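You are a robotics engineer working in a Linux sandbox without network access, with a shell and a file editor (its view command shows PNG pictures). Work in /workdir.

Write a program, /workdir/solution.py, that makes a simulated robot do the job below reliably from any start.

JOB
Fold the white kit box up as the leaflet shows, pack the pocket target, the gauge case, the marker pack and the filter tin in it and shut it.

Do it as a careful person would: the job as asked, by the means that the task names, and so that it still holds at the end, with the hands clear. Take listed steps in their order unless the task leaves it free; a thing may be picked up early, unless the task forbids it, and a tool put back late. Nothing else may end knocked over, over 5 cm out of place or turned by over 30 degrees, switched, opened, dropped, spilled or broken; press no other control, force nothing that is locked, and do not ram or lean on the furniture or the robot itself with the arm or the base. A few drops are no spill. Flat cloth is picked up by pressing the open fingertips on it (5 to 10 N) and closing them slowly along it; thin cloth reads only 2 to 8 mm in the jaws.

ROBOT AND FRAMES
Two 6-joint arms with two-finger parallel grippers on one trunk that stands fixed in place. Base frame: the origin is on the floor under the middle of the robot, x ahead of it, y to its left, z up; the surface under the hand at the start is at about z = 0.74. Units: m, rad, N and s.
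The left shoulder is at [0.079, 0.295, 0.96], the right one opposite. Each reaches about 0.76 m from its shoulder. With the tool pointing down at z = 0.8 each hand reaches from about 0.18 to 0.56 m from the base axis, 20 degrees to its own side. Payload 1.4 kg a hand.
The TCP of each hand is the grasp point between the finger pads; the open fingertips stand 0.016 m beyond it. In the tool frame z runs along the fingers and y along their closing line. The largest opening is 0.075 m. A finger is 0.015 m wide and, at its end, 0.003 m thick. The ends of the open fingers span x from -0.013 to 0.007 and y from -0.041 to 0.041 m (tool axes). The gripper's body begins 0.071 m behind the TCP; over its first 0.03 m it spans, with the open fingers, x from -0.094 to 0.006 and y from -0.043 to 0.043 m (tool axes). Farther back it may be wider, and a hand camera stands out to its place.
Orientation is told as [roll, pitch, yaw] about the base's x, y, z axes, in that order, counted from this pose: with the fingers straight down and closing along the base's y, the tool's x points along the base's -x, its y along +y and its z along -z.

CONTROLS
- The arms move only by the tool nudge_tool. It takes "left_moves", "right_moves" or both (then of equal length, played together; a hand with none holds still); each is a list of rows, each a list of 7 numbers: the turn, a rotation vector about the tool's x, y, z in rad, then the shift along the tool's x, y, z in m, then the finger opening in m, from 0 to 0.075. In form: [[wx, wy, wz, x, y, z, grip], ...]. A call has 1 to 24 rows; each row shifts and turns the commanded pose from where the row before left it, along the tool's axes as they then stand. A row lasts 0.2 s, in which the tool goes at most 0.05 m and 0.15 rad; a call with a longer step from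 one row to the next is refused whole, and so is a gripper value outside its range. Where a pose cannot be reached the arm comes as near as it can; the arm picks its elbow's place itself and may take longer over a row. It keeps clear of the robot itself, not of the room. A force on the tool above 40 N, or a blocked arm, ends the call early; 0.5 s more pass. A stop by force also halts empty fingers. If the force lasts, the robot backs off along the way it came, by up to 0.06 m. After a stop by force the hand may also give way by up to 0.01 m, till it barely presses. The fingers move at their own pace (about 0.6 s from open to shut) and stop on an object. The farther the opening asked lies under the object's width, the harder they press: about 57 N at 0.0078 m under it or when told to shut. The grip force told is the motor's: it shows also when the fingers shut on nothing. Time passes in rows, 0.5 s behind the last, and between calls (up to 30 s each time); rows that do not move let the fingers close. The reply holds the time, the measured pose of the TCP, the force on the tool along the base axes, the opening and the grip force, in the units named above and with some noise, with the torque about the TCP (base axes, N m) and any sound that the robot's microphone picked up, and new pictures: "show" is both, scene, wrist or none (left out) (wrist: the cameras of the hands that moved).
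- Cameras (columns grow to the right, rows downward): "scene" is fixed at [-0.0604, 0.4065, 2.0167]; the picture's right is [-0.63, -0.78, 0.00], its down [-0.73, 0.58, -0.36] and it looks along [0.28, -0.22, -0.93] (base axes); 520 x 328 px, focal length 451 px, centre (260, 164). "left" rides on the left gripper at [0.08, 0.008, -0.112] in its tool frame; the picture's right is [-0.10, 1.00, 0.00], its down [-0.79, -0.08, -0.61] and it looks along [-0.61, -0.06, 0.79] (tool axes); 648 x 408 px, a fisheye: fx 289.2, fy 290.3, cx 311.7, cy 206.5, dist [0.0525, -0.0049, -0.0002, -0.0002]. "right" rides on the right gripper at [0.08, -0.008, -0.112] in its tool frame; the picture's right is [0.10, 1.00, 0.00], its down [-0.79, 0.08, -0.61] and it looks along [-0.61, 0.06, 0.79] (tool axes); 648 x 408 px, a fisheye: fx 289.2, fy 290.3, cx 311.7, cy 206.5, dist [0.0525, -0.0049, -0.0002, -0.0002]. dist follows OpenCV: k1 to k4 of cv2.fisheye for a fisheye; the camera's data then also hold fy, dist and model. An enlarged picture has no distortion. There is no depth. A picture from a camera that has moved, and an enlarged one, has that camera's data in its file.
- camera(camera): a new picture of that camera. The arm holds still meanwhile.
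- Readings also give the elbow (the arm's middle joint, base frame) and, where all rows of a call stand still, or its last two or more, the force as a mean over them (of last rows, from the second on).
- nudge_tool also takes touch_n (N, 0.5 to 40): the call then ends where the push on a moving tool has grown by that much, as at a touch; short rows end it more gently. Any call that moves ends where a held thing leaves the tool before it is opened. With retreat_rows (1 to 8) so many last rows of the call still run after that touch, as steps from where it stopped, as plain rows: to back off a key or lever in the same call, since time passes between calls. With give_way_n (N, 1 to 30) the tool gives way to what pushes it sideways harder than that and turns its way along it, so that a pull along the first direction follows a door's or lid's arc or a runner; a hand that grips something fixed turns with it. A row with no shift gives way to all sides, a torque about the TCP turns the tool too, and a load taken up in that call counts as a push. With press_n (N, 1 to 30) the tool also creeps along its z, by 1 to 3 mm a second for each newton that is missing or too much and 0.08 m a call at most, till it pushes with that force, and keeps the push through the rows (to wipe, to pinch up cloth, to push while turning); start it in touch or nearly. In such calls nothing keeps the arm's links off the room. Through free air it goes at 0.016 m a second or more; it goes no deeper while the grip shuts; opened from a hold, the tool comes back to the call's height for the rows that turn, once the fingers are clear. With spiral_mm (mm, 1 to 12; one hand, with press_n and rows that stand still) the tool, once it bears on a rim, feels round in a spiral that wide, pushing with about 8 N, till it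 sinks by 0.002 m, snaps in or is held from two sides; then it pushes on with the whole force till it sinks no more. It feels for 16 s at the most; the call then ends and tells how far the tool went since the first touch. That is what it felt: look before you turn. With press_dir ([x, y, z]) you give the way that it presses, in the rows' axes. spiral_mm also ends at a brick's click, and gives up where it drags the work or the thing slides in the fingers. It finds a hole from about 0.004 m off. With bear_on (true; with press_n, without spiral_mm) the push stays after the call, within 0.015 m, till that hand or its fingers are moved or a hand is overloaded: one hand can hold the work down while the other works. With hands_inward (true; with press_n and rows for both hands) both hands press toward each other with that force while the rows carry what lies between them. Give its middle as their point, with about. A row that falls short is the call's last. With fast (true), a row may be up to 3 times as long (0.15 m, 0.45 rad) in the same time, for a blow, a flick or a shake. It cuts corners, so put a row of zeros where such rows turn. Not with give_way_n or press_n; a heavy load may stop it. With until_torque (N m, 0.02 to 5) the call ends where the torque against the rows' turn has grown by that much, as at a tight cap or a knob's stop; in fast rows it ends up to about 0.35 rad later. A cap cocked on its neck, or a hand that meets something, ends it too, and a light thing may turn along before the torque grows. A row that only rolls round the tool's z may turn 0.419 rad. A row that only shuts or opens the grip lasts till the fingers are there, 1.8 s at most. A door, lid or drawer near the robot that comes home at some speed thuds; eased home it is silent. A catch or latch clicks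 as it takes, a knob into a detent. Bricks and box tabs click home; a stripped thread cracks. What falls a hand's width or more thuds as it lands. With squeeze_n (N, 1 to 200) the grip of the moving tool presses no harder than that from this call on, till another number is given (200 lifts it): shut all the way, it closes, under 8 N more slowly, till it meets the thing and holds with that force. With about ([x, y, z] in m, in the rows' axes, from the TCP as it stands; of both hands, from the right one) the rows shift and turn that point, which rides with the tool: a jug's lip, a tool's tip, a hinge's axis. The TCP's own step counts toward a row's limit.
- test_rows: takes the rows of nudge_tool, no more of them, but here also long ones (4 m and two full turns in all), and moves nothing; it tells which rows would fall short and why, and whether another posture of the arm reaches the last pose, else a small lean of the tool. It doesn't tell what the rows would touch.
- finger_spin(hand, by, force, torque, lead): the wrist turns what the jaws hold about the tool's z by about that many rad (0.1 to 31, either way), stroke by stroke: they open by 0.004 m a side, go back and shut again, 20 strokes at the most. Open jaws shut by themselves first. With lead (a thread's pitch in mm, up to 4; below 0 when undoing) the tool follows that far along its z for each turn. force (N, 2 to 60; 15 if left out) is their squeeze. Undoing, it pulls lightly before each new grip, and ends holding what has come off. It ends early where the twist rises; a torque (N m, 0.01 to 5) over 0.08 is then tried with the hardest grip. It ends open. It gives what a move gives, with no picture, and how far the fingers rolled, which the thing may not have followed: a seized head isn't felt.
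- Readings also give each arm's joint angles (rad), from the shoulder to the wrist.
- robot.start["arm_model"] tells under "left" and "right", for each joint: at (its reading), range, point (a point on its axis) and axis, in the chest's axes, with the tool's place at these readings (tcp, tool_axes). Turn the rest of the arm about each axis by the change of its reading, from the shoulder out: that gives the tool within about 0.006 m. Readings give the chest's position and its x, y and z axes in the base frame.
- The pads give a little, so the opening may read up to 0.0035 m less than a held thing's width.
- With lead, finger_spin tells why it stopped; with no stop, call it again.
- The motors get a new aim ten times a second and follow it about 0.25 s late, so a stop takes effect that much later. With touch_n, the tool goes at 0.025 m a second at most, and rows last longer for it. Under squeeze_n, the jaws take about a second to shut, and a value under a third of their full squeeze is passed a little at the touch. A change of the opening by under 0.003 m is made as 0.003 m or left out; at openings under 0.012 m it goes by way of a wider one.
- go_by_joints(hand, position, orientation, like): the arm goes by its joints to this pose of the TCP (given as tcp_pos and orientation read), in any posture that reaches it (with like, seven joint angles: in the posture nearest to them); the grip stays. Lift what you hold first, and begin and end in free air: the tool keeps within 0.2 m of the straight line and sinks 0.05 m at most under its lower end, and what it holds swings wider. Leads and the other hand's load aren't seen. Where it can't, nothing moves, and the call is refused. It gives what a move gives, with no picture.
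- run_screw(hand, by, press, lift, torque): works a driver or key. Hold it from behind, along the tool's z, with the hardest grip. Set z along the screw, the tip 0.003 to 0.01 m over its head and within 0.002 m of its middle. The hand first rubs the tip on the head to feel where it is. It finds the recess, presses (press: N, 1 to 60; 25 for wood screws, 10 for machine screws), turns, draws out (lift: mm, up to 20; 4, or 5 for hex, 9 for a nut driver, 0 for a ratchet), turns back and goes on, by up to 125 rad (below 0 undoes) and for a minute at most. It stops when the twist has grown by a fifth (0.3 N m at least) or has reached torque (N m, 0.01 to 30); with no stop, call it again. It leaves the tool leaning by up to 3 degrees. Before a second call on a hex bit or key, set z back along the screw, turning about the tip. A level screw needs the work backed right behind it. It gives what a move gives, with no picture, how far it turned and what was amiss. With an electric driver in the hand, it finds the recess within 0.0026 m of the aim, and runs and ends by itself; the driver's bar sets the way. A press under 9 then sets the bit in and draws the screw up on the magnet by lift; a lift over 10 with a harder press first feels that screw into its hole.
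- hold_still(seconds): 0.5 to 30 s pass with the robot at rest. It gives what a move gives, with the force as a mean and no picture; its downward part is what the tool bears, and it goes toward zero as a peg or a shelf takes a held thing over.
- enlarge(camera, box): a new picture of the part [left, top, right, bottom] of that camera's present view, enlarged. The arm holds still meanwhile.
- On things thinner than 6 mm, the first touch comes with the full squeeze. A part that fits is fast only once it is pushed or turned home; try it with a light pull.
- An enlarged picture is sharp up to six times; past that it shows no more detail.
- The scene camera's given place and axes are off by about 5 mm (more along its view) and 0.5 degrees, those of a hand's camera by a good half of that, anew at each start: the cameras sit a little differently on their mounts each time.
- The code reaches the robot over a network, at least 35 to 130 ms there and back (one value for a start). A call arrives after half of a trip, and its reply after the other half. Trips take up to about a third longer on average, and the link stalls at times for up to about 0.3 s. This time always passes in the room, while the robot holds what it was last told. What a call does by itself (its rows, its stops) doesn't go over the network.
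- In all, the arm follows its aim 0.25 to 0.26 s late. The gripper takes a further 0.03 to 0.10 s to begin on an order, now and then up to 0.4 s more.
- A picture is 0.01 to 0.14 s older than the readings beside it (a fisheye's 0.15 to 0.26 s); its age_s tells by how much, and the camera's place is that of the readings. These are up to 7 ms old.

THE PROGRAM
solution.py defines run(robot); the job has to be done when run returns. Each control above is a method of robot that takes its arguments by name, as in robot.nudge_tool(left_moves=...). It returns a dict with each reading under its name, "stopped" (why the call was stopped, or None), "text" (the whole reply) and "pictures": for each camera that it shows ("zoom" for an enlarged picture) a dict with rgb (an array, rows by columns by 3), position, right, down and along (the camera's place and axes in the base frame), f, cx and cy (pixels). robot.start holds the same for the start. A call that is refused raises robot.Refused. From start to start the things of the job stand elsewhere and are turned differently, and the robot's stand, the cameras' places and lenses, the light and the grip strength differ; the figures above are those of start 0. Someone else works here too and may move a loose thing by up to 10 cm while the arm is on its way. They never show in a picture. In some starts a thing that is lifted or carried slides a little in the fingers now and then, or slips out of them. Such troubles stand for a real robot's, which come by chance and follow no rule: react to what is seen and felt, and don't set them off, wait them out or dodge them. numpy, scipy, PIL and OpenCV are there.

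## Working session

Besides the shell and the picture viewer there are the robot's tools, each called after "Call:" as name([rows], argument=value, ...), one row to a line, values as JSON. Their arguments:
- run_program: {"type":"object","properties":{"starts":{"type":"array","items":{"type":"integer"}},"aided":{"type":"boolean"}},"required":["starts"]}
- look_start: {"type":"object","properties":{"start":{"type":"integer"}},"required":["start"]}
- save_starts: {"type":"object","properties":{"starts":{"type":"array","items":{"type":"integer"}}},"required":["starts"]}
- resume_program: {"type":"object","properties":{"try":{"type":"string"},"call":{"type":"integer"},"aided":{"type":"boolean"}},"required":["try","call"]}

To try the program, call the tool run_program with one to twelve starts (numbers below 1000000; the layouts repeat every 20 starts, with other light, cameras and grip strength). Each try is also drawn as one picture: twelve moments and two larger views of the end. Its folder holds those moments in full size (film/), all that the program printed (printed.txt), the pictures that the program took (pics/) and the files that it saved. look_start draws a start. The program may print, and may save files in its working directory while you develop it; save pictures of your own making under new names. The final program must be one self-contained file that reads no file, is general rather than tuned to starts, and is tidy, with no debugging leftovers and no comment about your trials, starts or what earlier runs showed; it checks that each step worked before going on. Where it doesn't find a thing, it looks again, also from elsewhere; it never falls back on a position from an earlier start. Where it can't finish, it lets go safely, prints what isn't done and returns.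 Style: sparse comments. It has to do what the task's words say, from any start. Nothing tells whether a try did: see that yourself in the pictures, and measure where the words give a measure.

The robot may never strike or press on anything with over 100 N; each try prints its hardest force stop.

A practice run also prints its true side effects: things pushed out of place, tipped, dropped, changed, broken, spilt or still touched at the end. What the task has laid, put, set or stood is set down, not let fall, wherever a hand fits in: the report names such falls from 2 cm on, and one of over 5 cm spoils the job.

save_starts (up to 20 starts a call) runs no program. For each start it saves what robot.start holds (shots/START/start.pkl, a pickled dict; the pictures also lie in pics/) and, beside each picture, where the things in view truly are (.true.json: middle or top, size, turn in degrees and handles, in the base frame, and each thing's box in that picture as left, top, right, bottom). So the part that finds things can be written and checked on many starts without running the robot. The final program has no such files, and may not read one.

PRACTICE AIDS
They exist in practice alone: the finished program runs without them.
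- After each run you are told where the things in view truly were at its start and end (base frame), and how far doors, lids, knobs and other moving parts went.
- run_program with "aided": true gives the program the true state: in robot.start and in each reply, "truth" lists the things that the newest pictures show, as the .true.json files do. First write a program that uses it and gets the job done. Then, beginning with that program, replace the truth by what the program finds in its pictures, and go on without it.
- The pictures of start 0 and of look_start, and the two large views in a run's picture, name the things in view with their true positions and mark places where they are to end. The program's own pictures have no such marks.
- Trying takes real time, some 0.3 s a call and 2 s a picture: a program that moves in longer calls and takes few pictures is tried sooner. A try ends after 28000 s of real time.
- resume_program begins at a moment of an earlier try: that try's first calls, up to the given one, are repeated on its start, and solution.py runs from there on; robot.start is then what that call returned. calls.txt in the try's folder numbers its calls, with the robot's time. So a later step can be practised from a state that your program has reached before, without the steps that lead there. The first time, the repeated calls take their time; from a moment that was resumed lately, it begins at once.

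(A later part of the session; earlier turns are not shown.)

```bash
cd /workdir/src && cat b_see.py d_fold.py
```

```text
# ---------------------------------------------------------------- seeing

CELL = 0.005
CHECKER = 6.8
WOBBLE = (0.001, 0.003)  # how far a calibrated hand camera may be off, in m and rad
RANGES = {'side': range(0, 125, 3), 'fear': range(-60, 140, 4), 'bear': range(-60, 140, 4), 'wing': range(0, 125, 3),
          'flap': range(0, 125, 4), 'front': range(0, 91, 6), 'roll': range(0, 181, 9),
          'back': range(0, 91, 5), 'lid': range(0, 100, 5)}
GROUND = np.stack(np.meshgrid(np.arange(0.1, 0.85, CELL), np.arange(-0.55, 0.8, CELL), [TABLE], indexing='ij'), -1)[:, :, 0]


def camera_pose(picture):
    axes = np.array([picture['right'], picture['down'], picture['along']]).T
    return np.array(picture['position'], float), Rotation.from_matrix(axes).as_matrix()


def widen(mask, n):
    return cv2.dilate(mask.astype('u1'), np.ones((n, n))) > 0


def narrow(mask, n):
    return ~widen(~mask, n)


class View:
    """A picture and its camera's pose, sorted into mat, card and the dark hand."""

    def __init__(self, picture, eye, axes):
        self.lens, self.eye, self.axes = {k: v for k, v in picture.items() if k != 'rgb'}, eye, axes
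        self.rgb = cv2.GaussianBlur(picture['rgb'].astype('f4'), (0, 0), 0.8) + 2
        red, green, blue = self.rgb.transpose(2, 0, 1)
        self.red, self.white = red, np.percentile(red, 95)
        tint, cool = np.log(green / red), np.log(blue / green)
        teal = (tint > 0.18) & (np.abs(cool + 0.06) < 0.3) & (green > 0.25 * self.white)
        # Colours count from the mat's, which takes the camera's cast out.
        self.tint = tint - (np.median(tint[teal]) if teal.any() else 0.33)
        self.cool = cool - (np.median(cool[teal]) if teal.any() else -0.06)
        self.mat = (np.abs(self.tint) < 0.17) & (np.abs(self.cool) < 0.15) & (green > 0.2 * self.white)
        self.dark = widen(narrow((green < 0.36 * self.white) & ~self.mat, 11), 15)

    def colour(self, name):
        """From -1 to 1, how much each pixel looks like a good's colour, or like the target's black."""
        tint, cool = self.tint, self.cool
        if name == 'pocket target':
            neutral = (np.abs(tint + 0.36) < 0.25) & (np.abs(cool + 0.05) < 0.3)
            mean = cv2.GaussianBlur(self.red, (0, 0), 8)
            return np.clip(5 * (1 - self.red / mean), -1, 1) * widen(narrow(neutral, 3), 5) * (mean > 0.2 * self.white)
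        mask = {'gauge case': cool > 0.35, 'marker pack': (cool < -0.7) & (tint < -0.3),
                'filter tin': (cool < -0.28) & (tint > 0)}[name]
        filled = np.zeros(mask.shape, 'f4')
        for contour in cv2.findContours(narrow(mask, 2).astype('u1'), cv2.RETR_EXTERNAL, cv2.CHAIN_APPROX_SIMPLE)[0]:
            cv2.fillConvexPoly(filled, cv2.convexHull(contour), 1)
        return 2 * np.maximum(filled, mask & widen(filled, 5)) - 1

    def pixels(self, points):
        x, y, z = np.moveaxis((points - self.eye) @ self.axes, -1, 0)
        lens = self.lens
        if lens.get('model') != 'fisheye':
            z = np.maximum(z, 1e-3)
            return np.stack([lens['cx'] - 0.5 + lens['f'] * x / z, lens['cy'] - 0.5 + lens['f'] * y / z], -1)
        r = np.hypot(x, y) + 1e-12
        t = np.minimum(np.arctan2(r, z), 1.7)
        scale = t * np.polyval([*lens['dist'][::-1], 1], t * t) / r
        return np.stack([lens['cx'] + lens['f'] * x * scale, lens['cy'] + lens['fy'] * y * scale], -1)

    def within(self, uv):
        height, width = self.red.shape
        return (uv > 3).all(-1) & (uv < [width - 4, height - 4]).all(-1)

    @staticmethod
    def sample(image, uv):
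        if image.dtype == bool:
            return map_coordinates(image.view('u1'), [uv[..., 1], uv[..., 0]], order=0) > 0
        return map_coordinates(image, [uv[..., 1], uv[..., 0]], order=1, mode='nearest')

    def shows(self, mask, points):
        uv = self.pixels(points)
        return self.sample(mask, uv) & self.within(uv)

    def edges(self, box, panels, span):
        """For each edge point of these panels that should show: the point, its panel, its pixel's shift per
        shift of the point, and how strongly an edge shows at each half pixel across it (1 is clear)."""
        k = np.flatnonzero(np.isin(NAMES, panels)[OWNER])
        points, tangents, outward, normals = (part[k] for part in box.rim())
        sight = (self.eye - points) / np.linalg.norm(self.eye - points, axis=1)[:, None]
        facing = (sight * normals).sum(1)
        # A raised edge shows by its brown cut face, any other only where there is no more card behind it.
        brown = CUT[k] & ((sight * outward).sum(1) > 0.35) & (points[:, 2] > TABLE + 0.006)
        points = points + normals * (HALF * np.sign(facing) * ~brown)[:, None] + outward * (MM * ~CUT[k])[:, None]
        uv = self.pixels(points)
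        shown = self.within(uv) & ~self.sample(self.dark, uv) & ~box.cuts(self.eye, points, OWNER[k], 0.99)
        shown &= brown | (np.where(CUT[k], np.abs(facing), -facing) > 0.15) & ~box.cuts(self.eye, points + outward * 3 * MM, OWNER[k])
        points, tangents, outward, uv, brown = (part[shown] for part in (points, tangents, outward, uv, brown))
        slope = np.stack([self.pixels(points + d * 1e-5) - uv for d in np.eye(3)], -1) / 1e-5
        across = np.einsum('nij,nj->ni', slope, tangents)[:, ::-1] * [1, -1]
        across /= np.linalg.norm(across, axis=1)[:, None] + 1e-12
        across *= np.where((np.einsum('nij,nj->ni', slope, outward) * across).sum(1) < 0, -1, 1)[:, None]
        s = np.arange(-span - 3, span + 3.01, 0.5) - 0.37 * ~brown[:, None]
        line = uv[:, None] + s[..., None] * across[:, None]
        red, cool = self.sample(self.red, line), self.sample(self.cool, line)
        drop = (red[:, 4:-8] - red[:, 8:-4]) / (0.1 * self.white)
        ridge = (np.minimum(cool[:, :-12], cool[:, 12:]) - cool[:, 6:-6]) / 0.04
        strength = np.where(brown[:, None], ridge, drop) * ~self.sample(self.dark, line[:, 6:-6])
        return points, OWNER[k][shown], np.einsum('ni,nij->nj', across, slope), strength


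def peaks(strength, span):
    """Where along each row the edge lies, in pixels, and whether it is clear."""
    s = np.linspace(-span, span, strength.shape[1])
    i, j = np.arange(len(strength)), np.argmax(strength * np.exp(-0.5 * (s / span) ** 2), 1).clip(1, len(s) - 2)
    a, b, c = strength[i, j - 1], strength[i, j], strength[i, j + 1]
    return s[j] + 0.25 * np.clip((a - c) / np.minimum(a - 2 * b + c, -1e-6), -1, 1), (b > 1) & (a > 0) & (c > 0)


class Fit:
    """The card's pose, the named creases and the cameras' poses, drawn onto the edges in the views."""

    def __init__(self, views, box, spans, shift, creases, wobble, panels=NAMES):
        spread = np.r_[shift, shift, shift / 0.1, np.radians(list(creases.values())), np.tile(np.repeat(wobble, 3), len(views))]
        prior, x, first = np.diag(spread ** -2.0), np.zeros(len(spread)), 3 + len(creases)
        for span in spans:
            J, offset, clear, owner = self.misses(views, box, creases, span, panels)
            dx, scale = np.zeros(len(x)), max(span / 5, 0.6)
            for _ in range(5):
                w = clear / (1 + ((offset - J @ dx) / scale) ** 2) ** (1 if span > 5 else 2) / scale ** 2 / 3
                A = J.T @ (J * w[:, None]) + prior
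                dx = np.linalg.solve(A, J.T @ (w * offset) - prior @ x)
            x += dx
            box = Box(box.pose + [*dx[:2], np.degrees(dx[2])],
                      {**box.angles, **{n: box[n] + np.degrees(d) for n, d in zip(creases, dx[3:])}})
            for view, d in zip(views, dx[first:].reshape(-1, 6)):
                view.eye, view.axes = view.eye + d[:3], matrix(d[3:]) @ view.axes
        self.box, self.covariance = box, np.linalg.inv(A)
        self.hit, self.owner = clear & (np.abs(offset - J @ dx) < 1.2), owner
        self.share = self.hit.sum() / max(len(self.hit), 120)

    @staticmethod
    def misses(views, box, creases, span, panels):
        parts = []
        for i, view in enumerate(views):
            points, owner, g, strength = view.edges(box, panels, span)
            J = np.zeros((len(points), 3 + len(creases) + 6 * len(views)))
            J[:, :2], J[:, 2] = g[:, :2], np.cross(points - box.at(0, 0), g)[:, 2]
            for j, name in enumerate(creases, 3):
                c = box.crease(name, (0, 0))
                J[:, j] = np.cross(points - c.point, g) @ c.axis * MOVED_BY[name][owner]
            j = 3 + len(creases) + 6 * i
            J[:, j:j + 6] = -np.c_[g, np.cross(points - view.eye, g)]
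            parts.append((J, *peaks(strength, span), owner))
        return [np.concatenate(part) for part in zip(*parts)]


def locate(views, box, loose, reach, swing):
    """The box shifted and turned to where its firm panels best match the white patch on the mat."""
    mats = [view.shows(view.mat, GROUND).astype('f4') for view in views]
    near, best = np.linalg.norm(GROUND - box.at(0, 0), axis=-1) < reach, (-np.inf, None)
    for turn in range(-swing, swing + 1, 3):
        turned, score = box.moved(box.pose + [0, 0, turn]), 0
        swept = [turned] + [turned.bent(**dict.fromkeys(loose, deg)) for deg in (0, 50, 100) if loose]
        for view, mat in zip(views, mats):
            shape = turned.shadow(view.eye, firm(loose), CELL, 76)
            ring = widen(shape, 9) & ~np.any([other.shadow(view.eye, NAMES, CELL, 76) for other in swept], 0)
            score = score + cv2.filter2D(mat, -1, ring.astype('f4') - shape, borderType=cv2.BORDER_CONSTANT)
        i = np.unravel_index(np.where(near, score, -np.inf).argmax(), score.shape)
        if score[i] > best[0]:
            best = score[i], box.moved([*GROUND[i][:2], turned.pose[2]])
    return best[1]


def support(views, box, panels, span):
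    """How much the views speak for these panels lying as the box has them."""
    score = 0.0
    faces = np.concatenate([t + FACES[name] @ R[:, :2].T for name, (R, t) in box.frames.items() if name in panels])
    for view in views:
        offset, clear = peaks(view.edges(box, panels, span)[3], span)
        score += (clear * np.exp(-2 * (offset / span) ** 2) - 0.35).sum() - view.shows(view.mat, faces).sum()
    return score


def scan(views, box, creases, panels):
    """The box with these creases, one or two, at the angles that the views speak for most."""
    ranges = [RANGES[name.rstrip('LR')] for name in creases]
    boxes = (box.bent(**dict(zip(creases, angles))) for angles in product(*ranges))
    possible = (box for box in boxes if box['front'] < 70 or box['roll'] > 150)  # only its tabs hold the front wall up
    return max(possible, key=lambda box: support(views, box, panels, 3 * len(creases)), default=box)


def measure(views, box, groups, reach, turn):
    """Fit the box to the views, knowing nothing of the creases in these groups."""
    views, groups = list(map(copy, views)), [group.split() for group in groups]
    loose = [name.replace('roll', 'top') for group in groups for name in group]
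    box = Fit(views, locate(views, box, loose, reach, turn), (14, 8, 4), 0.01, {}, WOBBLE, firm(loose)).box
    creases = {name: 2 for name in NAMES[1:] if abs(box[name]) > 3}
    for group in groups:
        known = firm(loose)
        for name in group:
            creases[name.replace('roll', 'inner')] = 8
            loose.remove(name.replace('roll', 'top'))
        box = scan(views, box, group, [name for name in firm(loose) if name not in known])
    creases.pop('top', None)
    return Fit(views, box, (6, 4, 3, 2), 0.003, creases, WOBBLE)


def firm(loose):
    return [name for name in NAMES if not any(hangs_on(name, crease) for crease in loose)]


# name: (length, width and height, its place in the box); a lane stays free for a finger to hold the base down
GOODS = {'pocket target': ((58, 44, 16), (-41, -28)), 'gauge case': ((62, 42, 20), (-38, 37)),
         'marker pack': ((44, 44, 18), (44, 37)), 'filter tin': ((45, 45, 19), (49, -30))}


class Good:
    """One of the goods, lying flat with the middle of its underside at `foot`."""

    def __init__(self, name, foot, yaw):
        self.name, self.foot, self.yaw, self.R = name, foot, yaw, about(UP, yaw)
        self.size = np.array(GOODS[name][0]) * MM
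        ring = np.c_[cos(np.arange(0, 360, 5)), sin(np.arange(0, 360, 5)), np.zeros(72)]
        if name != 'filter tin':
            ring /= np.abs(ring).max(1)[:, None]
        self.outline = foot + (ring * self.size / 2) @ self.R.T

    def gap(self, points):
        distance = np.linalg.norm(points[:, None, :2] - self.outline[:, :2], axis=-1).min(1)
        return np.where(inside(self.outline[:, :2], points), -distance, distance).min()

    def stencil(self, eye, n):
        """How it should look from the eye on a 1 mm grid at the height of its top: 1 on its colour, -1 beside it."""
        top = self.foot + UP * self.size[2]
        if self.name == 'pocket target':
            xy = (np.mgrid[-n:n + 1, -n:n + 1].T.swapaxes(0, 1) @ self.R[:2, :2]) / CHECKER
            black = (np.abs(xy) < (3.5, 2.5)).all(-1) & (np.round(xy).sum(-1) % 2 == 0)
            return (2 * black - 1) * (np.abs(xy) < (4, 3)).all(-1)
        seen = eye + (self.outline - eye) * (eye[2] - top[2]) / (eye[2] - self.foot[2])
        cells = (np.r_[self.outline, seen] - top)[:, 1::-1] / MM + n
        shape = cv2.fillConvexPoly(np.zeros((2 * n + 1,) * 2, 'u1'), cv2.convexHull((cells * 16).astype('i4')), 1, shift=4) > 0
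        return 2 * shape - widen(shape, 13).astype(int)


def find_good(view, name):
    """The good where its stencil best matches its colour, or None."""
    colour, n, best, plane = view.colour(name), 52, (0.5, None), GROUND + UP * 0.02
    if name == 'pocket target':
        mask = widen(colour > 0.8, 5) & widen(colour < -0.8, 5) & ~view.dark
        hidden = view.dark
    else:
        mask = colour > 0
        hidden = view.dark & ~widen(mask, 5)
    cover = cv2.blur((view.shows(mask, plane) & (np.linalg.norm(plane - view.eye, axis=-1) < 0.45)).astype('f4'), (9, 9))
    for _ in range(3):
        i = np.unravel_index(cover.argmax(), cover.shape)
        if cover[i] < 0.2 or best[1]:
            break
        cover[np.linalg.norm(GROUND - GROUND[i], axis=-1) < 0.05] = 0
        for floor in (0.003, 0.021):
            height = GOODS[name][0][2] * MM
            middle = view.eye + (plane[i] - view.eye) * (view.eye[2] - TABLE - floor - height) / (view.eye[2] - plane[i][2])
            grid = middle + np.mgrid[-70:71, -70:71, 0:1][..., 0].transpose(1, 2, 0) * MM
            image = view.sample(colour, view.pixels(grid)) * view.shows(~hidden, grid)
            for yaw in range(0, 1 if name == 'filter tin' else 180, 3):
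                stencil = Good(name, middle - UP * height, yaw).stencil(view.eye, n)
                match = cv2.matchTemplate(image.astype('f4'), stencil.astype('f4'), cv2.TM_CCORR) / np.abs(stencil).sum()
                j = np.unravel_index(match.argmax(), match.shape)
                if match[j] - 2 * floor > best[0]:
                    best = match[j] - 2 * floor, Good(name, grid[j[0] + n, j[1] + n] - UP * height, yaw)
< truncated lines 267-314 >
..., R), grip = arm.tip(), arm.opening + 0.01
        self.line(arm, [(p, R, arm.grip, arm.push * 0.55)], loose=True)
        p = p + R[:, 1] * np.sign(R[2, 1]) * 0.005
        self.line(arm, [(p, R, grip, -UP * 8), (p, R, grip, -UP * 2)], grip=grip, squeeze_n=200, loose=True)
        self.line(arm, [(p - R[:, 2] * 0.02 + UP * 0.01, R), (p + UP * 0.07, tool(-UP, side))], step=0.03)

    def take(self, name, edge, side, depth=0.014):
        """Close the fingers over a half-raised panel, rising with it; gives the pinch's distance from the crease."""
        arm, c, first = self.left, self.box.crease(name, edge), min(80, self.box[name])

        def pose(deg, hand, gap, down=3.0, out=0.0, above=0.0):
            start = min(depth, ((c.edge(first) - c.point) @ UP - 0.0035 * cos(hand)) / sin(hand))
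            bite = start + (depth - start) * min(1, (deg - first) / 30)
            width = (bite * sin(hand - deg) + 0.003) / cos(hand - deg)
            grip = np.clip(width + gap, 0.012, OPEN) * (width + gap > 0.007)  # narrow openings are not kept to
            p = c.edge(deg) - c.way(hand) * (bite - above) + c.out * out - c.way(hand - 90) * min(OPEN, width + max(0, gap)) / 2
            torque = c.axis * 0.3 * min(1, (deg - first) / max(20, first))
            return p, tool(-c.way(hand), side), grip, wrench(-UP * down, torque)

        held = 90 - most(lambda lean: all(self.fits(pose(first, 88 - lean, 0.02, 5, 0.008, above)) for above in (0, 0.05)),
                         0, np.clip(55 - first, 0, 25))
        p, R, grip, _ = pose(first, held, 0.02, 0, 0.008, 0.05)
        self.swing(arm, p, R, grip=grip)
        self.line(arm, [pose(first, held, 0.02, 0, 0.008, 0.002)], rest=1, squeeze_n=200)
        self.line(arm, [pose(first, held, 0.01, 2, 0.003), pose(first, held, 0.004), pose(first, held, 0),
                        pose(first, held, -0.003), pose(first + 3, held, -0.006)], rest=2, loose=True)
        self.line(arm, [pose(deg, held, -0.007) for deg in np.linspace(first + 3, held, 9)[1:]]
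                  + [pose(deg, deg, -0.004) for deg in np.linspace(held, 90, 4)[1:]], rest=2, loose=True)
        if arm.squeeze < 35:
            self.set_grip(arm, 0, rest=3, loose=True)
        if not 0.001 < arm.opening < 0.005:
            self.let_go(arm)
            return None
        off = arm.tip()[0] - c.point
        self.box = self.box.moved(self.box.pose + c.out * (off @ c.out))
        return max(off @ UP, c.width - 0.017)

    def let_go(self, arm, grip=0.05):
        p, R = arm.aim()
        self.line(arm, [(p, R, grip)], grip=grip, rest=1, loose=True)
        self.line(arm, [(p + UP * 0.05, R)])

    def carry(self, path, torque=np.zeros(3)):
        """Take the pinched card through poses (x, y, yaw, lift)."""
        arm, box = self.left, self.box
        p, R = arm.aim()
        p, R, torque = (p - box.at(0, 0)) @ box.R, box.R.T @ R, torque @ box.R
        a, waypoints = np.r_[box.pose, 0.0], []
        for b in np.array(path):
            b[2] = a[2] + wrap(b[2] - a[2])
            for f in np.linspace(0, 1, int(abs(b[2] - a[2]) / 4) + 2)[1:]:
                x, y, yaw, lift = a + f * (b - a)
                Q = about(UP, yaw)
                waypoints.append((np.r_[x, y, TABLE + lift] + Q @ p, Q @ R, 0, wrench(UP * 0, Q @ torque)))
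            a = b
        self.line(arm, waypoints, turn=0.11, rest=2)
        p, *more = waypoints[-1]
        self.line(arm, [(p + (p - arm.tip()[0]) * [1, 1, 0], *more)], rest=1)
        self.line(arm, [(arm.tip()[0] * [1, 1, 0] + p * UP, *more)])
        self.box = box.moved(a[:3])

    def overfold(self, name, edge, side, r, last):
        """Turn the pinched panel over by the wrist."""
        arm, c = self.left, self.box.crease(name, edge)

        def pose(deg, torque=0.3):
            return c.point + c.way(deg) * r, tool(-c.way(deg), side), 0, wrench(-UP * 3, c.axis * torque)

        last = most(lambda deg: arm.reaches(pose(deg + 6)), 90, last)
        self.line(arm, [pose(deg) for deg in np.linspace(90, last, 7)[1:]], step=0.006, rest=3)
        self.line(arm, [pose(deg, 0.3 * (deg - 80) / (last - 80)) for deg in np.linspace(last, 90, 5)[1:]], turn=0.13)
        self.let_go(arm)

    def flatten(self, name, edge, side, r, weight, seconds=0, last=152):
        """Turn the pinched panel over, then roll onto the outer fingertip and press it down."""
        arm, c = self.left, self.box.crease(name, edge)

        def pose(deg, hand, newtons=0.0, torque=0.0, gap=-0.01):
            width = (c.width - r) * sin(deg - hand) + 0.003 * cos(deg - hand)
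            finger = -c.way(hand + 90) * width / 2
            force = newtons * (c.way(deg + 90) - c.way(deg) * np.interp(deg, (115, 135, 150), (0.75, 0.6, 0.4)))
            return (c.point + r * c.way(deg) - HALF * c.way(deg + 90) - finger, tool(-c.way(hand), side),
                    max(0, width + gap), wrench(force, c.axis * torque + np.cross(finger, force)))

        turn = most(lambda deg: arm.reaches(pose(deg + 5, deg + 5)), 100, 138)
        self.line(arm, [pose(90 + f * (turn - 90), 90 + f * (turn - 90), 8 * f, 0.3 * (1 - f))
                        for f in np.linspace(0, 1, 7)[1:]], step=0.007, turn=0.14, rest=1)
        for part in np.split(np.linspace(0, 1, 9)[1:], 2):
            self.line(arm, [pose(turn + (last - turn) * min(1, f * 1.4), turn + (100 - turn) * f ** 1.5,
                                 9 + (weight - 9) * f * f, 0, -0.003 + 0.012 * f) for f in part],
                      step=0.005, rest=2, loose=True)
        if seconds:
            self.wait(seconds)
        self.line(arm, [pose(last - 10, 95, 8, 0, 0.01), pose(120, 95, 3, 0, 0.02), pose(95, 95, 0, 0, 0.03)],
                  step=0.008, loose=True)
        p, R = arm.aim()
        self.line(arm, [(p + UP * 0.04, R)])

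    def crush(self, name, edge, side, last):
        """Set the shut fingertips on a standing panel's edge, draw it over and press it down."""
        arm, c, first, R = self.left, self.box.crease(name, edge), self.box[name], tool(-UP, side)

        def pose(deg, down, above=0.0, share=1.0):
            p = (c.point + c.width * c.way(deg) + UP * (HALF * abs(cos(deg)) + above)
                 + c.out * MM * np.clip((deg - 90) / 60, 0, 1))
            torque = min(0.3, 0.005 * (deg - first)) * share
            inward = np.clip((torque + down * c.width * cos(deg)) / (c.width * sin(deg)), 0, 0.6 * down)
            return p, R, 0, -UP * down - c.out * inward

        self.swing(arm, *pose(first, 0, 0.04)[:2], grip=0)
        self.line(arm, [pose(first, 0, 0.004)], rest=1)
        self.line(arm, [pose(first, 2), pose(first + 3, 5)], rest=1)
        self.line(arm, [pose(deg, np.interp(deg, (90, 120, 140), (6, 8, 12)))
                        for deg in np.linspace(first + 3, 140, 9)[1:]], step=0.005, rest=2)
        for down in (20, 26, 30, 30, 30):
            deg = 180 - np.degrees(np.arcsin(np.clip(((arm.tip()[0] - c.point) @ UP - 0.0013) / c.width, 0, 1)))
            if deg > last:
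                break
            self.line(arm, [pose(deg + 1, down)], step=0.005, rest=10)
        self.line(arm, [pose(deg, 12), pose(140, 7, 0, 0.7), pose(120, 5, 0, 0.4), pose(100, 3, 0, 0.1),
                        pose(92, 0, 0, 0)], step=0.006)
        self.line(arm, [(arm.aim()[0] + UP * 0.04, R)])

    def swing_ear(self, name, last, seconds, depth=0.014):
        """Take an ear by its faces and swing it about its upright crease."""
        arm, box = self.left, self.box
        side, end = 1 if name[-1] == 'R' else -1, -1 if name[0] == 'f' else 1
        corner, first, wall = box.at(side * 91.5, end * 83.2, 1.5), box[name], box['side' + name[-1]]

        def turned(leaning, deg):
            return about(box.way(0, -side), leaning - 90) @ about(UP, side * end * deg)

        def pose(deg, leaning, grip=0.0, torque=0.0, above=0.001):
            Q, R = turned(leaning, deg), turned(stand, max(deg, least)) @ tool(-UP, box.way(0, -side * end))
            top = corner + Q @ (box.way(0, end) * 0.039 + UP * 0.0456)
            p = top + (R[:, 2] - Q @ UP / cos(leaning - stand)) * depth / 2 - R[:, 2] * above
            return p, R, grip, wrench(UP * 0, UP * side * end * torque)

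        for least, stand in [(a, b) for a in (-90, -15, 0, 15, 30) for b in np.linspace(min(wall, 90), 90, 4)]:
            if arm.reaches(pose(first, wall, above=0.06)) and arm.reaches(pose(first, wall)):
                break
        grip = 0.045 if first < 60 else 0.025
        self.swing(arm, *pose(first, wall, above=0.06)[:2], grip=grip)
        self.line(arm, [pose(first, wall, grip, above=0)], rest=1)
        held = max(first, least) + 5
        self.line(arm, [pose(first, wall, 0.025, above=0), pose(held + 10, wall, 0.02, above=0),
                        pose(held + 3, (wall + stand) / 2, 0.008, above=0), pose(held, stand)],
                  step=0.008, rest=2, loose=True)
        self.line(arm, [pose(deg, stand, 0, 0.08 * np.sign(last - held)) for deg in np.linspace(held, last, 16)[1:]],
                  turn=0.14, rest=3)
        self.wait(seconds)
        self.line(arm, [pose(deg, stand) for deg in np.linspace(last, 88, 6)[1:]], turn=0.14)
        self.let_go(arm, 0.03)

    def raise_front(self, X, r):
        """Pull the front wall up by the pinched inner wall."""
        box = self.box

        def pose(front, total, inward, down, torque):
            p, R = box.bent(front=front, top=(total - front) / 2, inner=(total - front) / 2).on('inner', X, -139 - r / MM)
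            return p, tool(R[:, 1], box.way(1, 0)), 0, wrench(box.way(0, inward, -down), box.way(-torque, 0))

        for stage in ((0, 100, 5, 2, 0.35), (15, 115, 7, 2, 0.35), (35, 132, 7, 2, 0.3), (60, 145, 6, 2, 0.1)):
            self.line(self.left, [pose(*stage)], step=0.006)
        self.line(self.left, [pose(88, 146, 6, 2, 0)], step=0.006, rest=8)
        self.line(self.left, [pose(70, 125, 3, 1, 0), pose(50, 95, 0, 0, 0)], step=0.008)
        self.let_go(self.left)

    def roll_in(self, X=55):
        """Push the inner wall over and down with one fingertip, then clamp the double wall."""
        arm, box = self.left, self.box
        front, roll = box['front'], box['roll']

        def pose(front, total, tilt, grip, inward, down, gap=0.0):
            top = np.interp(total, (50, 130, 180), (0, 15, 90))
            p, _ = box.bent(front=front, top=top, inner=total - top).on('inner', X, -179.5, -3.5 - gap)
            finger, force = box.way(0, cos(tilt), sin(tilt)) * grip / 2, box.way(0, inward, -down)
            return (p - finger, tool(box.way(0, sin(tilt), -cos(tilt)), box.way(1, 0)), grip,
                    wrench(force, np.cross(finger, force)))

        def behind(front, tilt, grip, inward):
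            p, _ = box.bent(front=front).on('front', X, -124, -2.5)
            R = tool(box.way(0, sin(tilt), -cos(tilt)), box.way(1, 0))
            return p + box.way(0, cos(tilt), sin(tilt)) * grip / 2, R, grip, box.way(0, inward)

        if front > 70:
            self.swing(arm, box.at(X, -83.2, 100), tool(-UP, box.way(1, 0)), grip=0.05)
        elif roll > 85:  # the inner wall would come down on the ears, so the other finger raises the front wall first
            p, R, grip, _ = behind(front - 15, 30, 0.064, 0)
            self.swing(arm, p - R[:, 2] * 0.06, R, grip=grip)
            self.line(arm, [(p, R), behind(70, 25, grip, 3), behind(90, 22, grip, 6), behind(90, 22, 0.044, 6)],
                      step=0.008, rest=2, loose=True)
            front, roll = 90, min(roll, 115)
        else:
            p, R, grip, _ = pose(front, roll, 20, 0.05, 0, 0, 10)
            self.swing(arm, p + UP * 0.04, R, grip=grip)
            self.line(arm, [(p, R)], rest=1)
        stages = ((front + 8, roll + 8, 20, 0.05, 2, 1), (70, roll + 12, 20, 0.05, 3, 3), (86, roll + 22, 20, 0.05, 3, 6),
                  (88, 90, 15, 0.048, 2, 9), (88, 110, 10, 0.046, 0, 11), (88, 130, 5, 0.045, -3, 11),
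                  (88, 145, 0, 0.04, -5, 9))
        for f, total, *rest in stages[7 if box['front'] > 70 else 4 if roll > 85 else 0:]:
            front, roll = max(front, f), max(roll, total)
            self.line(arm, [pose(front, min(roll, 145), *rest)], step=0.006, rest=1, loose=True)
            if box.local(arm.tip()[0])[1] < box.local(arm.aim()[0])[1] - 20:
                raise Fault('the finger has slipped off the inner wall')
        for grip, Z, down in ((0.03, 26, 8), (0.022, 25, 6), (0.014, 24, 6), (0, 23, 6)):
            self.line(arm, [(box.at(X, -83.2, Z), tool(-UP, box.way(1, 0)), grip, -UP * down)],
                      step=0.003, rest=3, loose=True)

    def seat_tabs(self, X=58):
        """With the fingers round the double wall, lean the hand on its top till the tabs click."""
        arm, box = self.left, self.box

        def pose(lean, down, grip, Z=17):
            return (box.at(X, -83.2, Z), tool(box.way(sin(lean), 0, -cos(lean)), box.way(1, 0)), grip,
                    wrench(-UP * down, np.cross(box.way(-0.13, 0), -UP * down)))

        self.line(arm, [pose(0, 0, 0.01), pose(21, 0, 0.01)], step=0.004, grip=0.01, rest=2, loose=True)
        again = ((8, 0.006), (8, 0.0095), (27, 0.0095), (32, 0.0095), (32, 0.013))
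        for down, grip in ((15, 0.01), (25, 0.01), (30, 0.01), (30, 0.0135)) + again * 3:
            self.line(arm, [pose(22, down, grip)], step=0.004, grip=grip, rest=2, loose=True)
            if self.heard.count('click') > 1:
                break
        self.line(arm, [pose(22, 30, 0.014)] * 3 + [pose(22, 0, 0.014), pose(10, 0, 0.03), pose(0, 0, 0.04),
                                                    pose(0, 0, 0.04, 80)], grip=0.014, loose=True)

    def lift_lid(self, last=96):
        """Pinch the lid's flap and swing lid and back wall up about the back crease."""
        arm, box = self.left, self.box

        def pose(back, flap, grip=0.0, torque=0.0, pull=0.0, above=0.0):
            p, R = box.bent(back=back, lid=0, flap=flap).on('flap', 0, 321.7 + above)
            force = box.way(0, -sin(back), cos(back)) * torque / 0.21 + box.way(0, cos(back), sin(back)) * pull
            return p, about(R[:, 2], 32) @ tool(-R[:, 1], box.way(-1, 0)), grip, force

        first, flap = box['back'], np.clip(box['flap'], 45, 80)
        self.swing(arm, *pose(first, flap, above=55)[:2], grip=0.035)
        self.line(arm, [pose(first, flap, 0.035), pose(first, flap + 5, 0.012)], rest=1)
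        self.line(arm, [pose(first, flap + 5)], grip=0, rest=3)
        self.line(arm, [pose(deg, 80 - 55 * deg / last, 0, 0.2, 4) for deg in np.linspace(first, last, 13)], rest=1)
        self.wait(8)
        self.line(arm, [pose(deg, 80 - 55 * deg / last) for deg in np.linspace(last, last * 0.55, 4)[1:]], rest=1)
        p, R = arm.aim()
        self.line(arm, [(p, R, 0.05)], grip=0.05, rest=1)
        self.line(arm, [(p - R[:, 2] * 0.04, R)])
        self.box = box.bent(back=45, flap=50)
```

```bash
cd /workdir/src && sed -n 1,290p e_job.py
```

```text
# ---------------------------------------------------------------- the job

LEFT, NEAR = np.array([0.0, 1, 0]), np.array([-1.0, 0, 0])


class Job(Folder):

    def __init__(self, robot):
        super().__init__(robot)
        self.goods, self.taken_from = {}, None
        self.looked, self.too_flat, self.seatings = None, 12, 0

    def repeat(self, what, times, step, *arguments):
        """Call a step, which looks and acts, until it finds its work done."""
        self.setbacks = 0
        for _ in range(times):
            try:
                if step(*arguments):
                    return
            except Fault as fault:
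                self.setbacks += 1
                self.recover(fault)
        raise Unfinished(what)

    def recover(self, fault):
        """Set down what is carried, let go and lift the hands."""
        if self.taken_from and self.right.opening > 0.03:
            with suppress(Fault):
                p, R = self.taken_from
                self.line(self.right, [(p + UP * 0.06, R), (p, R)], rest=1)
        self.taken_from = None
        for _ in range(4):
            with suppress(Fault):
                self.release(self.left)
                if self.right.tip()[0][2] < TABLE + 0.1:
                    self.park(self.left)
                    self.release(self.right)
                return

    def release(self, arm):
        height = arm.tip()[0][2] - TABLE
        if arm.opening > max(arm.grip, 0.001) and arm.squeeze > 5 or height < 0.1 and not arm.push.any():
            self.set_grip(arm, min(OPEN, arm.opening + 0.02), loose=True, squeeze_n=200)
        self.rise(arm, max(0.11, height + 0.03 * (height < 0.25)))

    def parking(self, arm):
        p = np.array([0.28, -0.25, 0.93] if arm is self.right else [0.3, 0.52, 1.0])
        return p, arm.upright(p)

    def park(self, arm):
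        if arm.tip()[0][2] < TABLE + 0.09 or arm.push.any():
            self.rise(arm)
        self.swing(arm, *self.parking(arm))
        return True

    def make_room(self, arm, p):
        other = self.right if arm is self.left else self.left
        if norm((other.tip()[0] - p)[:2]) < 0.24:
            self.park(other)

    def hold(self, X, Y, force):
        """Keep the card down with the right hand."""
        if not self.right.push.any():
            p = self.box.at(X, Y, 3)
            self.make_room(self.right, p)
            self.press(self.right, p, self.right.upright(p, 25), force)

    # -- looking

    def view(self, arm, tip=None, R=None, grip=OPEN):
        if tip is not None:
            self.swing(arm, tip, R, grip=grip, rest=1, show='wrist')
        state = arm.state()
        view = View(self.reply['pictures'][arm.name], *arm.camera(state, arm.errors))
        view.arm, view.state = arm, state
        return view

    def views(self, arm, X, Y, height):
        """Three views of a point of the box, with the hand turned three ways."""
        height = max(height, self.box.rim()[0][:, 2].max() - TABLE + 0.05)
        views, target = [], self.box.at(X, Y)
        self.make_room(arm, target)
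        for spin in (0, 75, -75):
            tools = (arm.facing(target, lean, spin) for lean in range(5, 51, 5))
            if pose := next(filter(arm.reaches, ((target + R[:, 2] * height / R[2, 2], R) for R in tools)), None):
                views.append(self.view(arm, *pose))
        return views or [self.view(arm, *self.parking(arm))]

    def estimate(self, views, groups, reach, turn):
        fit = measure(views, self.box, groups, reach, turn)
        return fit.box if fit.share > 0.6 else None

    def look(self, arm, X, Y, *groups):
        """Measure the box and these creases, from higher up and more widely where it is not found."""
        if self.looked == (self.reply['time_s'], arm.name, X, Y):
            return self.box
        for aim, height, reach, turn in (((X, Y), 0.15, 0.06, 12), ((0, Y / 2), 0.2, 0.2, 45), ((0, 0), 0.26, 0.5, 180)):
            if box := self.estimate(self.views(arm, *aim, height), groups, reach, turn):
                self.box, self.looked = box, (self.reply['time_s'], arm.name, X, Y)
                return box
        raise Unfinished('the box is not to be seen')

    def learn(self, view, shots, spans):
        """Add a view of the flat blank to an arm's calibration."""
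        arm, box = view.arm, self.box
        fit = Fit([view], box, spans, 1e-5, {}, (0.02, 0.06))
        if fit.share < 0.7:
            return False
        Q = np.kron(np.eye(2), box.R)
        covariance = Q.T @ fit.covariance[3:, 3:] @ Q + np.diag(np.repeat([0.0005, 0.0015], 3) ** 2)
        shots.append((view.state, (view.eye - box.at(0, 0)) @ box.R, box.R.T @ view.axes,
                      np.linalg.inv(np.linalg.cholesky(covariance))))
        self.box = box.moved(calibrate(arm, shots, box.pose, fixed=arm is self.right))
        return True

    def find(self, arm, places, seen):
        """Look down from these places till the flat blank shows; gives the arm's first calibration shots."""
        shots, known = [], self.box
        for x, y in places:
            p = np.array([x, y, 0.96])
            view = self.view(arm, p, arm.upright(p))
            seen.append(view)
            self.box = locate([view], known, [], *((1, 180) if arm is self.left else (0.12, 15)))
            fit = Fit([view], self.box, (25, 15, 8, 4), 1e-5, {}, (0.02, 0.06))
            if fit.hit.sum() > 150 and fit.share > 0.8:
                if arm is self.right:
                    Q = known.R @ self.box.R.T
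                    view.eye, view.axes = known.at(0, 0) + Q @ (view.eye - self.box.at(0, 0)), Q @ view.axes
                    self.box = known
                if self.learn(view, shots, (4, 3)):
                    return shots
        raise Unfinished('the flat box is not to be seen')

    def calibrate(self, arm, shots, seen, centre):
        for k, (dx, dy, z, lean, sway, spin) in enumerate((
                (0, 0.03, 0.13, 0, 0, 0), (-0.06, 0.06, 0.06, 0, 0, -80), (0.06, 0.02, 0.06, 20, 0, -70),
                (-0.06, 0.1, 0.07, 0, 20, 80), (0.04, 0.11, 0.06, 15, -20, 70), (0, -0.06, 0.07, 30, 0, 0),
                (0.04, 0.12, 0.06, 10, 15, 0))):
            p = np.array([centre[0] + dx, centre[1] + dy, TABLE + z])
            R = arm.facing(p, lean, spin, sway)
            if arm.reaches((p, R)):
                seen.append(self.view(arm, p, R, OPEN * (k % 2 == 0)))
                self.learn(seen[-1], shots, (40, 25, 15, 8, 4, 3) if len(shots) < 3 else (15, 8, 4, 3))
        if len(shots) < 5:
            raise Unfinished('the flat box is not seen well enough')
        self.rise(arm, 0.15)

    def get_bearings(self):
        """Find the blank, calibrate both arms on it and map the free part of the mat."""
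        left, right, seen = self.left, self.right, []
        self.park(right)
        shots = self.find(left, ((0.34, 0.2), (0.42, 0.25), (0.3, 0.35), (0.38, 0.05)), seen)
        x, y = self.box.pose[:2]
        self.calibrate(left, shots, seen, (np.clip(x, 0.36, 0.44), np.clip(y, 0.16, 0.3)))
        for p in np.array([(0.42, 0.3, 0.95), (0.4, 0.55, 0.95), (0.25, 0.5, 0.97)]):
            seen.append(self.view(left, p, left.upright(p, 10 * (p[0] > 0.3))))
        shots = self.find(right, ((0.36, -0.1), (0.42, 0), (0.3, -0.2)), seen)
        self.calibrate(right, shots, seen, (0.35, np.clip(y - 0.25, -0.08, -0.03)))
        seen.append(self.view(right, *self.parking(right)))
        self.map_table(seen)
        self.spy(seen[-1], None)
        return True

    def survey(self):
        self.repeat('the table is not surveyed', 4, self.get_bearings)

    def map_table(self, views):
        free = self.box.cuts(self.box.at(0, 0, 5000), GROUND.reshape(-1, 3)).reshape(GROUND.shape[:2])
        mat = np.zeros_like(free)
        for view in views:
            view.eye, view.axes = view.arm.camera(view.state, view.arm.errors)
            mat |= view.shows(narrow(view.mat, 3), GROUND) & (np.linalg.norm(GROUND - view.eye, axis=-1) < 0.55)
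        x, y = GROUND[:, 0, 0], GROUND[0, :, 1]
        self.table_edge = np.percentile(x[mat[:, (y > 0.3) & (y < 0.6)].argmax(0)], 20)
        free = narrow(widen(free | mat, 5), 5) | (x < self.table_edge + 0.02)[:, None]
        self.room = (distance_transform_edt(free) - distance_transform_edt(~free)) * CELL

    def crowding(self, box):
        """By how much the card comes too near to other things, or its base to the table's edge."""
        return max(0, 0.015 - self.room_at(box.rim()[0][::4]).min()) + max(0, self.table_edge + 0.1 - box.pose[0])

    def spot(self, y, yaw):
        """The free place nearest to where the arms work best."""
        def cost(pose):
            return 2 * abs(pose[0] - 0.385) + pose[1] + 20 * self.crowding(self.box.moved(pose))
        return np.array(min(((x, y + dy, yaw) for x in np.arange(0.375, 0.44, 0.01)
                             for dy in np.arange(0, 0.075, 0.01)), key=cost))

    # -- sides and ears

    def grip_on(self, name):
        """Where on a side's edge the hand works best, its camera's side, and how far it can lever there."""
        best, s, flat = (None, None, 0), 1 if name == 'sideR' else -1, self.box.bent(**{name: 0})
        for Y in (-10, -55, 35):
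            for side in (self.box.way(0, -1), self.box.way(0, 1)):
                edge = (s * 139, Y)
                pose, first, last = self.lever_poses(flat, name, edge, side)
                ready = all(map(self.left.reaches, (pose(first, 0.006, 26, 6), pose(first, 0.006, 12, 1), pose(first, above=0.07))))
                on_table = self.box.at(s * 80, Y)[0] > self.table_edge + 0.01
                if ready and on_table and min(last, 39) > best[2]:
                    best = edge, side, min(last, 39)
        return best

    def bring_near(self):
        """Push a far blank toward the robot by its far edge."""
        arm, box = self.left, self.look(self.left, 0, 0)
        if max(self.grip_on(name)[2] for name in ('sideL', 'sideR')) >= 33:
            return True
        R = tool(box.way(-sin(30), 0, -cos(30)), box.way(1, 0))
        p, way = box.at(-150, 60, 2), box.way(1, 0)
        self.swing(arm, p + (UP + way * 0.6) * 0.07, R, grip=OPEN)
        self.line(arm, [(p + UP * 0.004, R), (p, R, OPEN, -UP * 3)], step=0.015, rest=1)
        far = np.clip(box.pose[0] - 0.43, 0.03, 0.12)
        self.line(arm, [(p + way * far, R, OPEN, way * 2 - UP * 3)], step=0.008, rest=1)
        self.line(arm, [(p + way * (far - 0.005) + UP * 0.005, R)])
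        self.box = box.moved(box.pose + way * (far - 0.008))
        self.rise(arm)

    def placed(self, distance, degrees):
        off = self.box.pose - self.work
        return norm(off[:2]) < distance and abs(wrap(off[2])) < degrees

    def astray(self):
        """Whether the box has wandered too far; after a setback a little is too far."""
        return not (self.placed(0.015, 5) if self.setbacks else self.placed(0.04, 10))

    def place(self, wall):
        """Carry the box to its working place by a standing side."""
        arm, box = self.left, self.look(self.left, 0, 0, wall)
        if self.placed(0.015, 5):
            return True
        if self.right.push.any():
            self.park(self.right)
        c = box.crease(wall, (139 if wall == 'sideR' else -139, 45))
        p, R = c.point + c.way(box[wall]) * 0.0265, tool(-UP, box.way(0, 1))
        if not (arm.reaches((p, R)) and arm.reaches((p + UP * 0.06, R))):
            R = tool(-UP, box.way(0, -1))
        path = [(*pose, 0.005) for pose in (box.pose, *self.turn_path(), self.work)]
        self.swing(arm, p + UP * 0.06, R, grip=0.04)
        self.line(arm, [(p, R)], rest=1)
        self.set_grip(arm, 0, rest=3, squeeze_n=200)
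        self.carry(path + [(*self.work, 0)])
        self.let_go(arm)

    def pinch(self, name, edge, side):
        """Take a panel in the fingers, or first lever it up where it lies too flat for that."""
        if self.box[name] < self.too_flat:
            self.too_flat = 12
            return self.lever(name, edge, side)
        r = self.take(name, edge, side)
        self.too_flat = 12 if r else 22
        return r

    def side(self, name):
        box = self.look(self.left, 0, 0, name, 'fear' + name[-1], 'bear' + name[-1])
        placed = self.placed(0.06, 12)
        if box[name] > 85:
            return True
        edge, side, _ = self.grip_on(name)
        other = 'sideL' if name == 'sideR' else 'sideR'
        if box[other] > 70 > box[name] and (edge is None or self.astray()):
            self.place(other)
            return False
        if edge is None:
            raise Unfinished('a side is out of reach')
        if box[name] > 72 and placed:
            self.crush(name, edge, NEAR, 156)
        elif r := self.pinch(name, edge, side):
            if not self.placed(0.015, 5):
                self.carry([(*self.work, 0)], self.left.push[3:] * 0.7)
                side = self.box.R @ box.R.T @ side
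            self.flatten(name, edge, side, r, 20, 8)

    def sides(self):
        self.repeat('the flat box is out of reach', 4, self.bring_near)
        self.work = self.spot(0.32, 180)
        ease = {name: self.grip_on(name)[2] - 60 * abs(norm((self.box.at(X, 0) - self.left.base)[:2]) - 0.39)
                for name, X in (('sideL', -139), ('sideR', 139))}
        for name in sorted(ease, key=ease.get, reverse=True):
            self.repeat('a side does not stand', 20, self.side, name)
            self.repeat('the box does not stay in place', 4, self.place, name)

    def ear(self, name):
        self.hold(0, 316, 9)
        angle = self.look(self.left, 0, -40 if name[0] == 'f' else 20, 'side' + name[-1], name)[name]
        if 83 < angle < 100:
            return True
        if self.astray():
            self.place('sideR')
        else:
```

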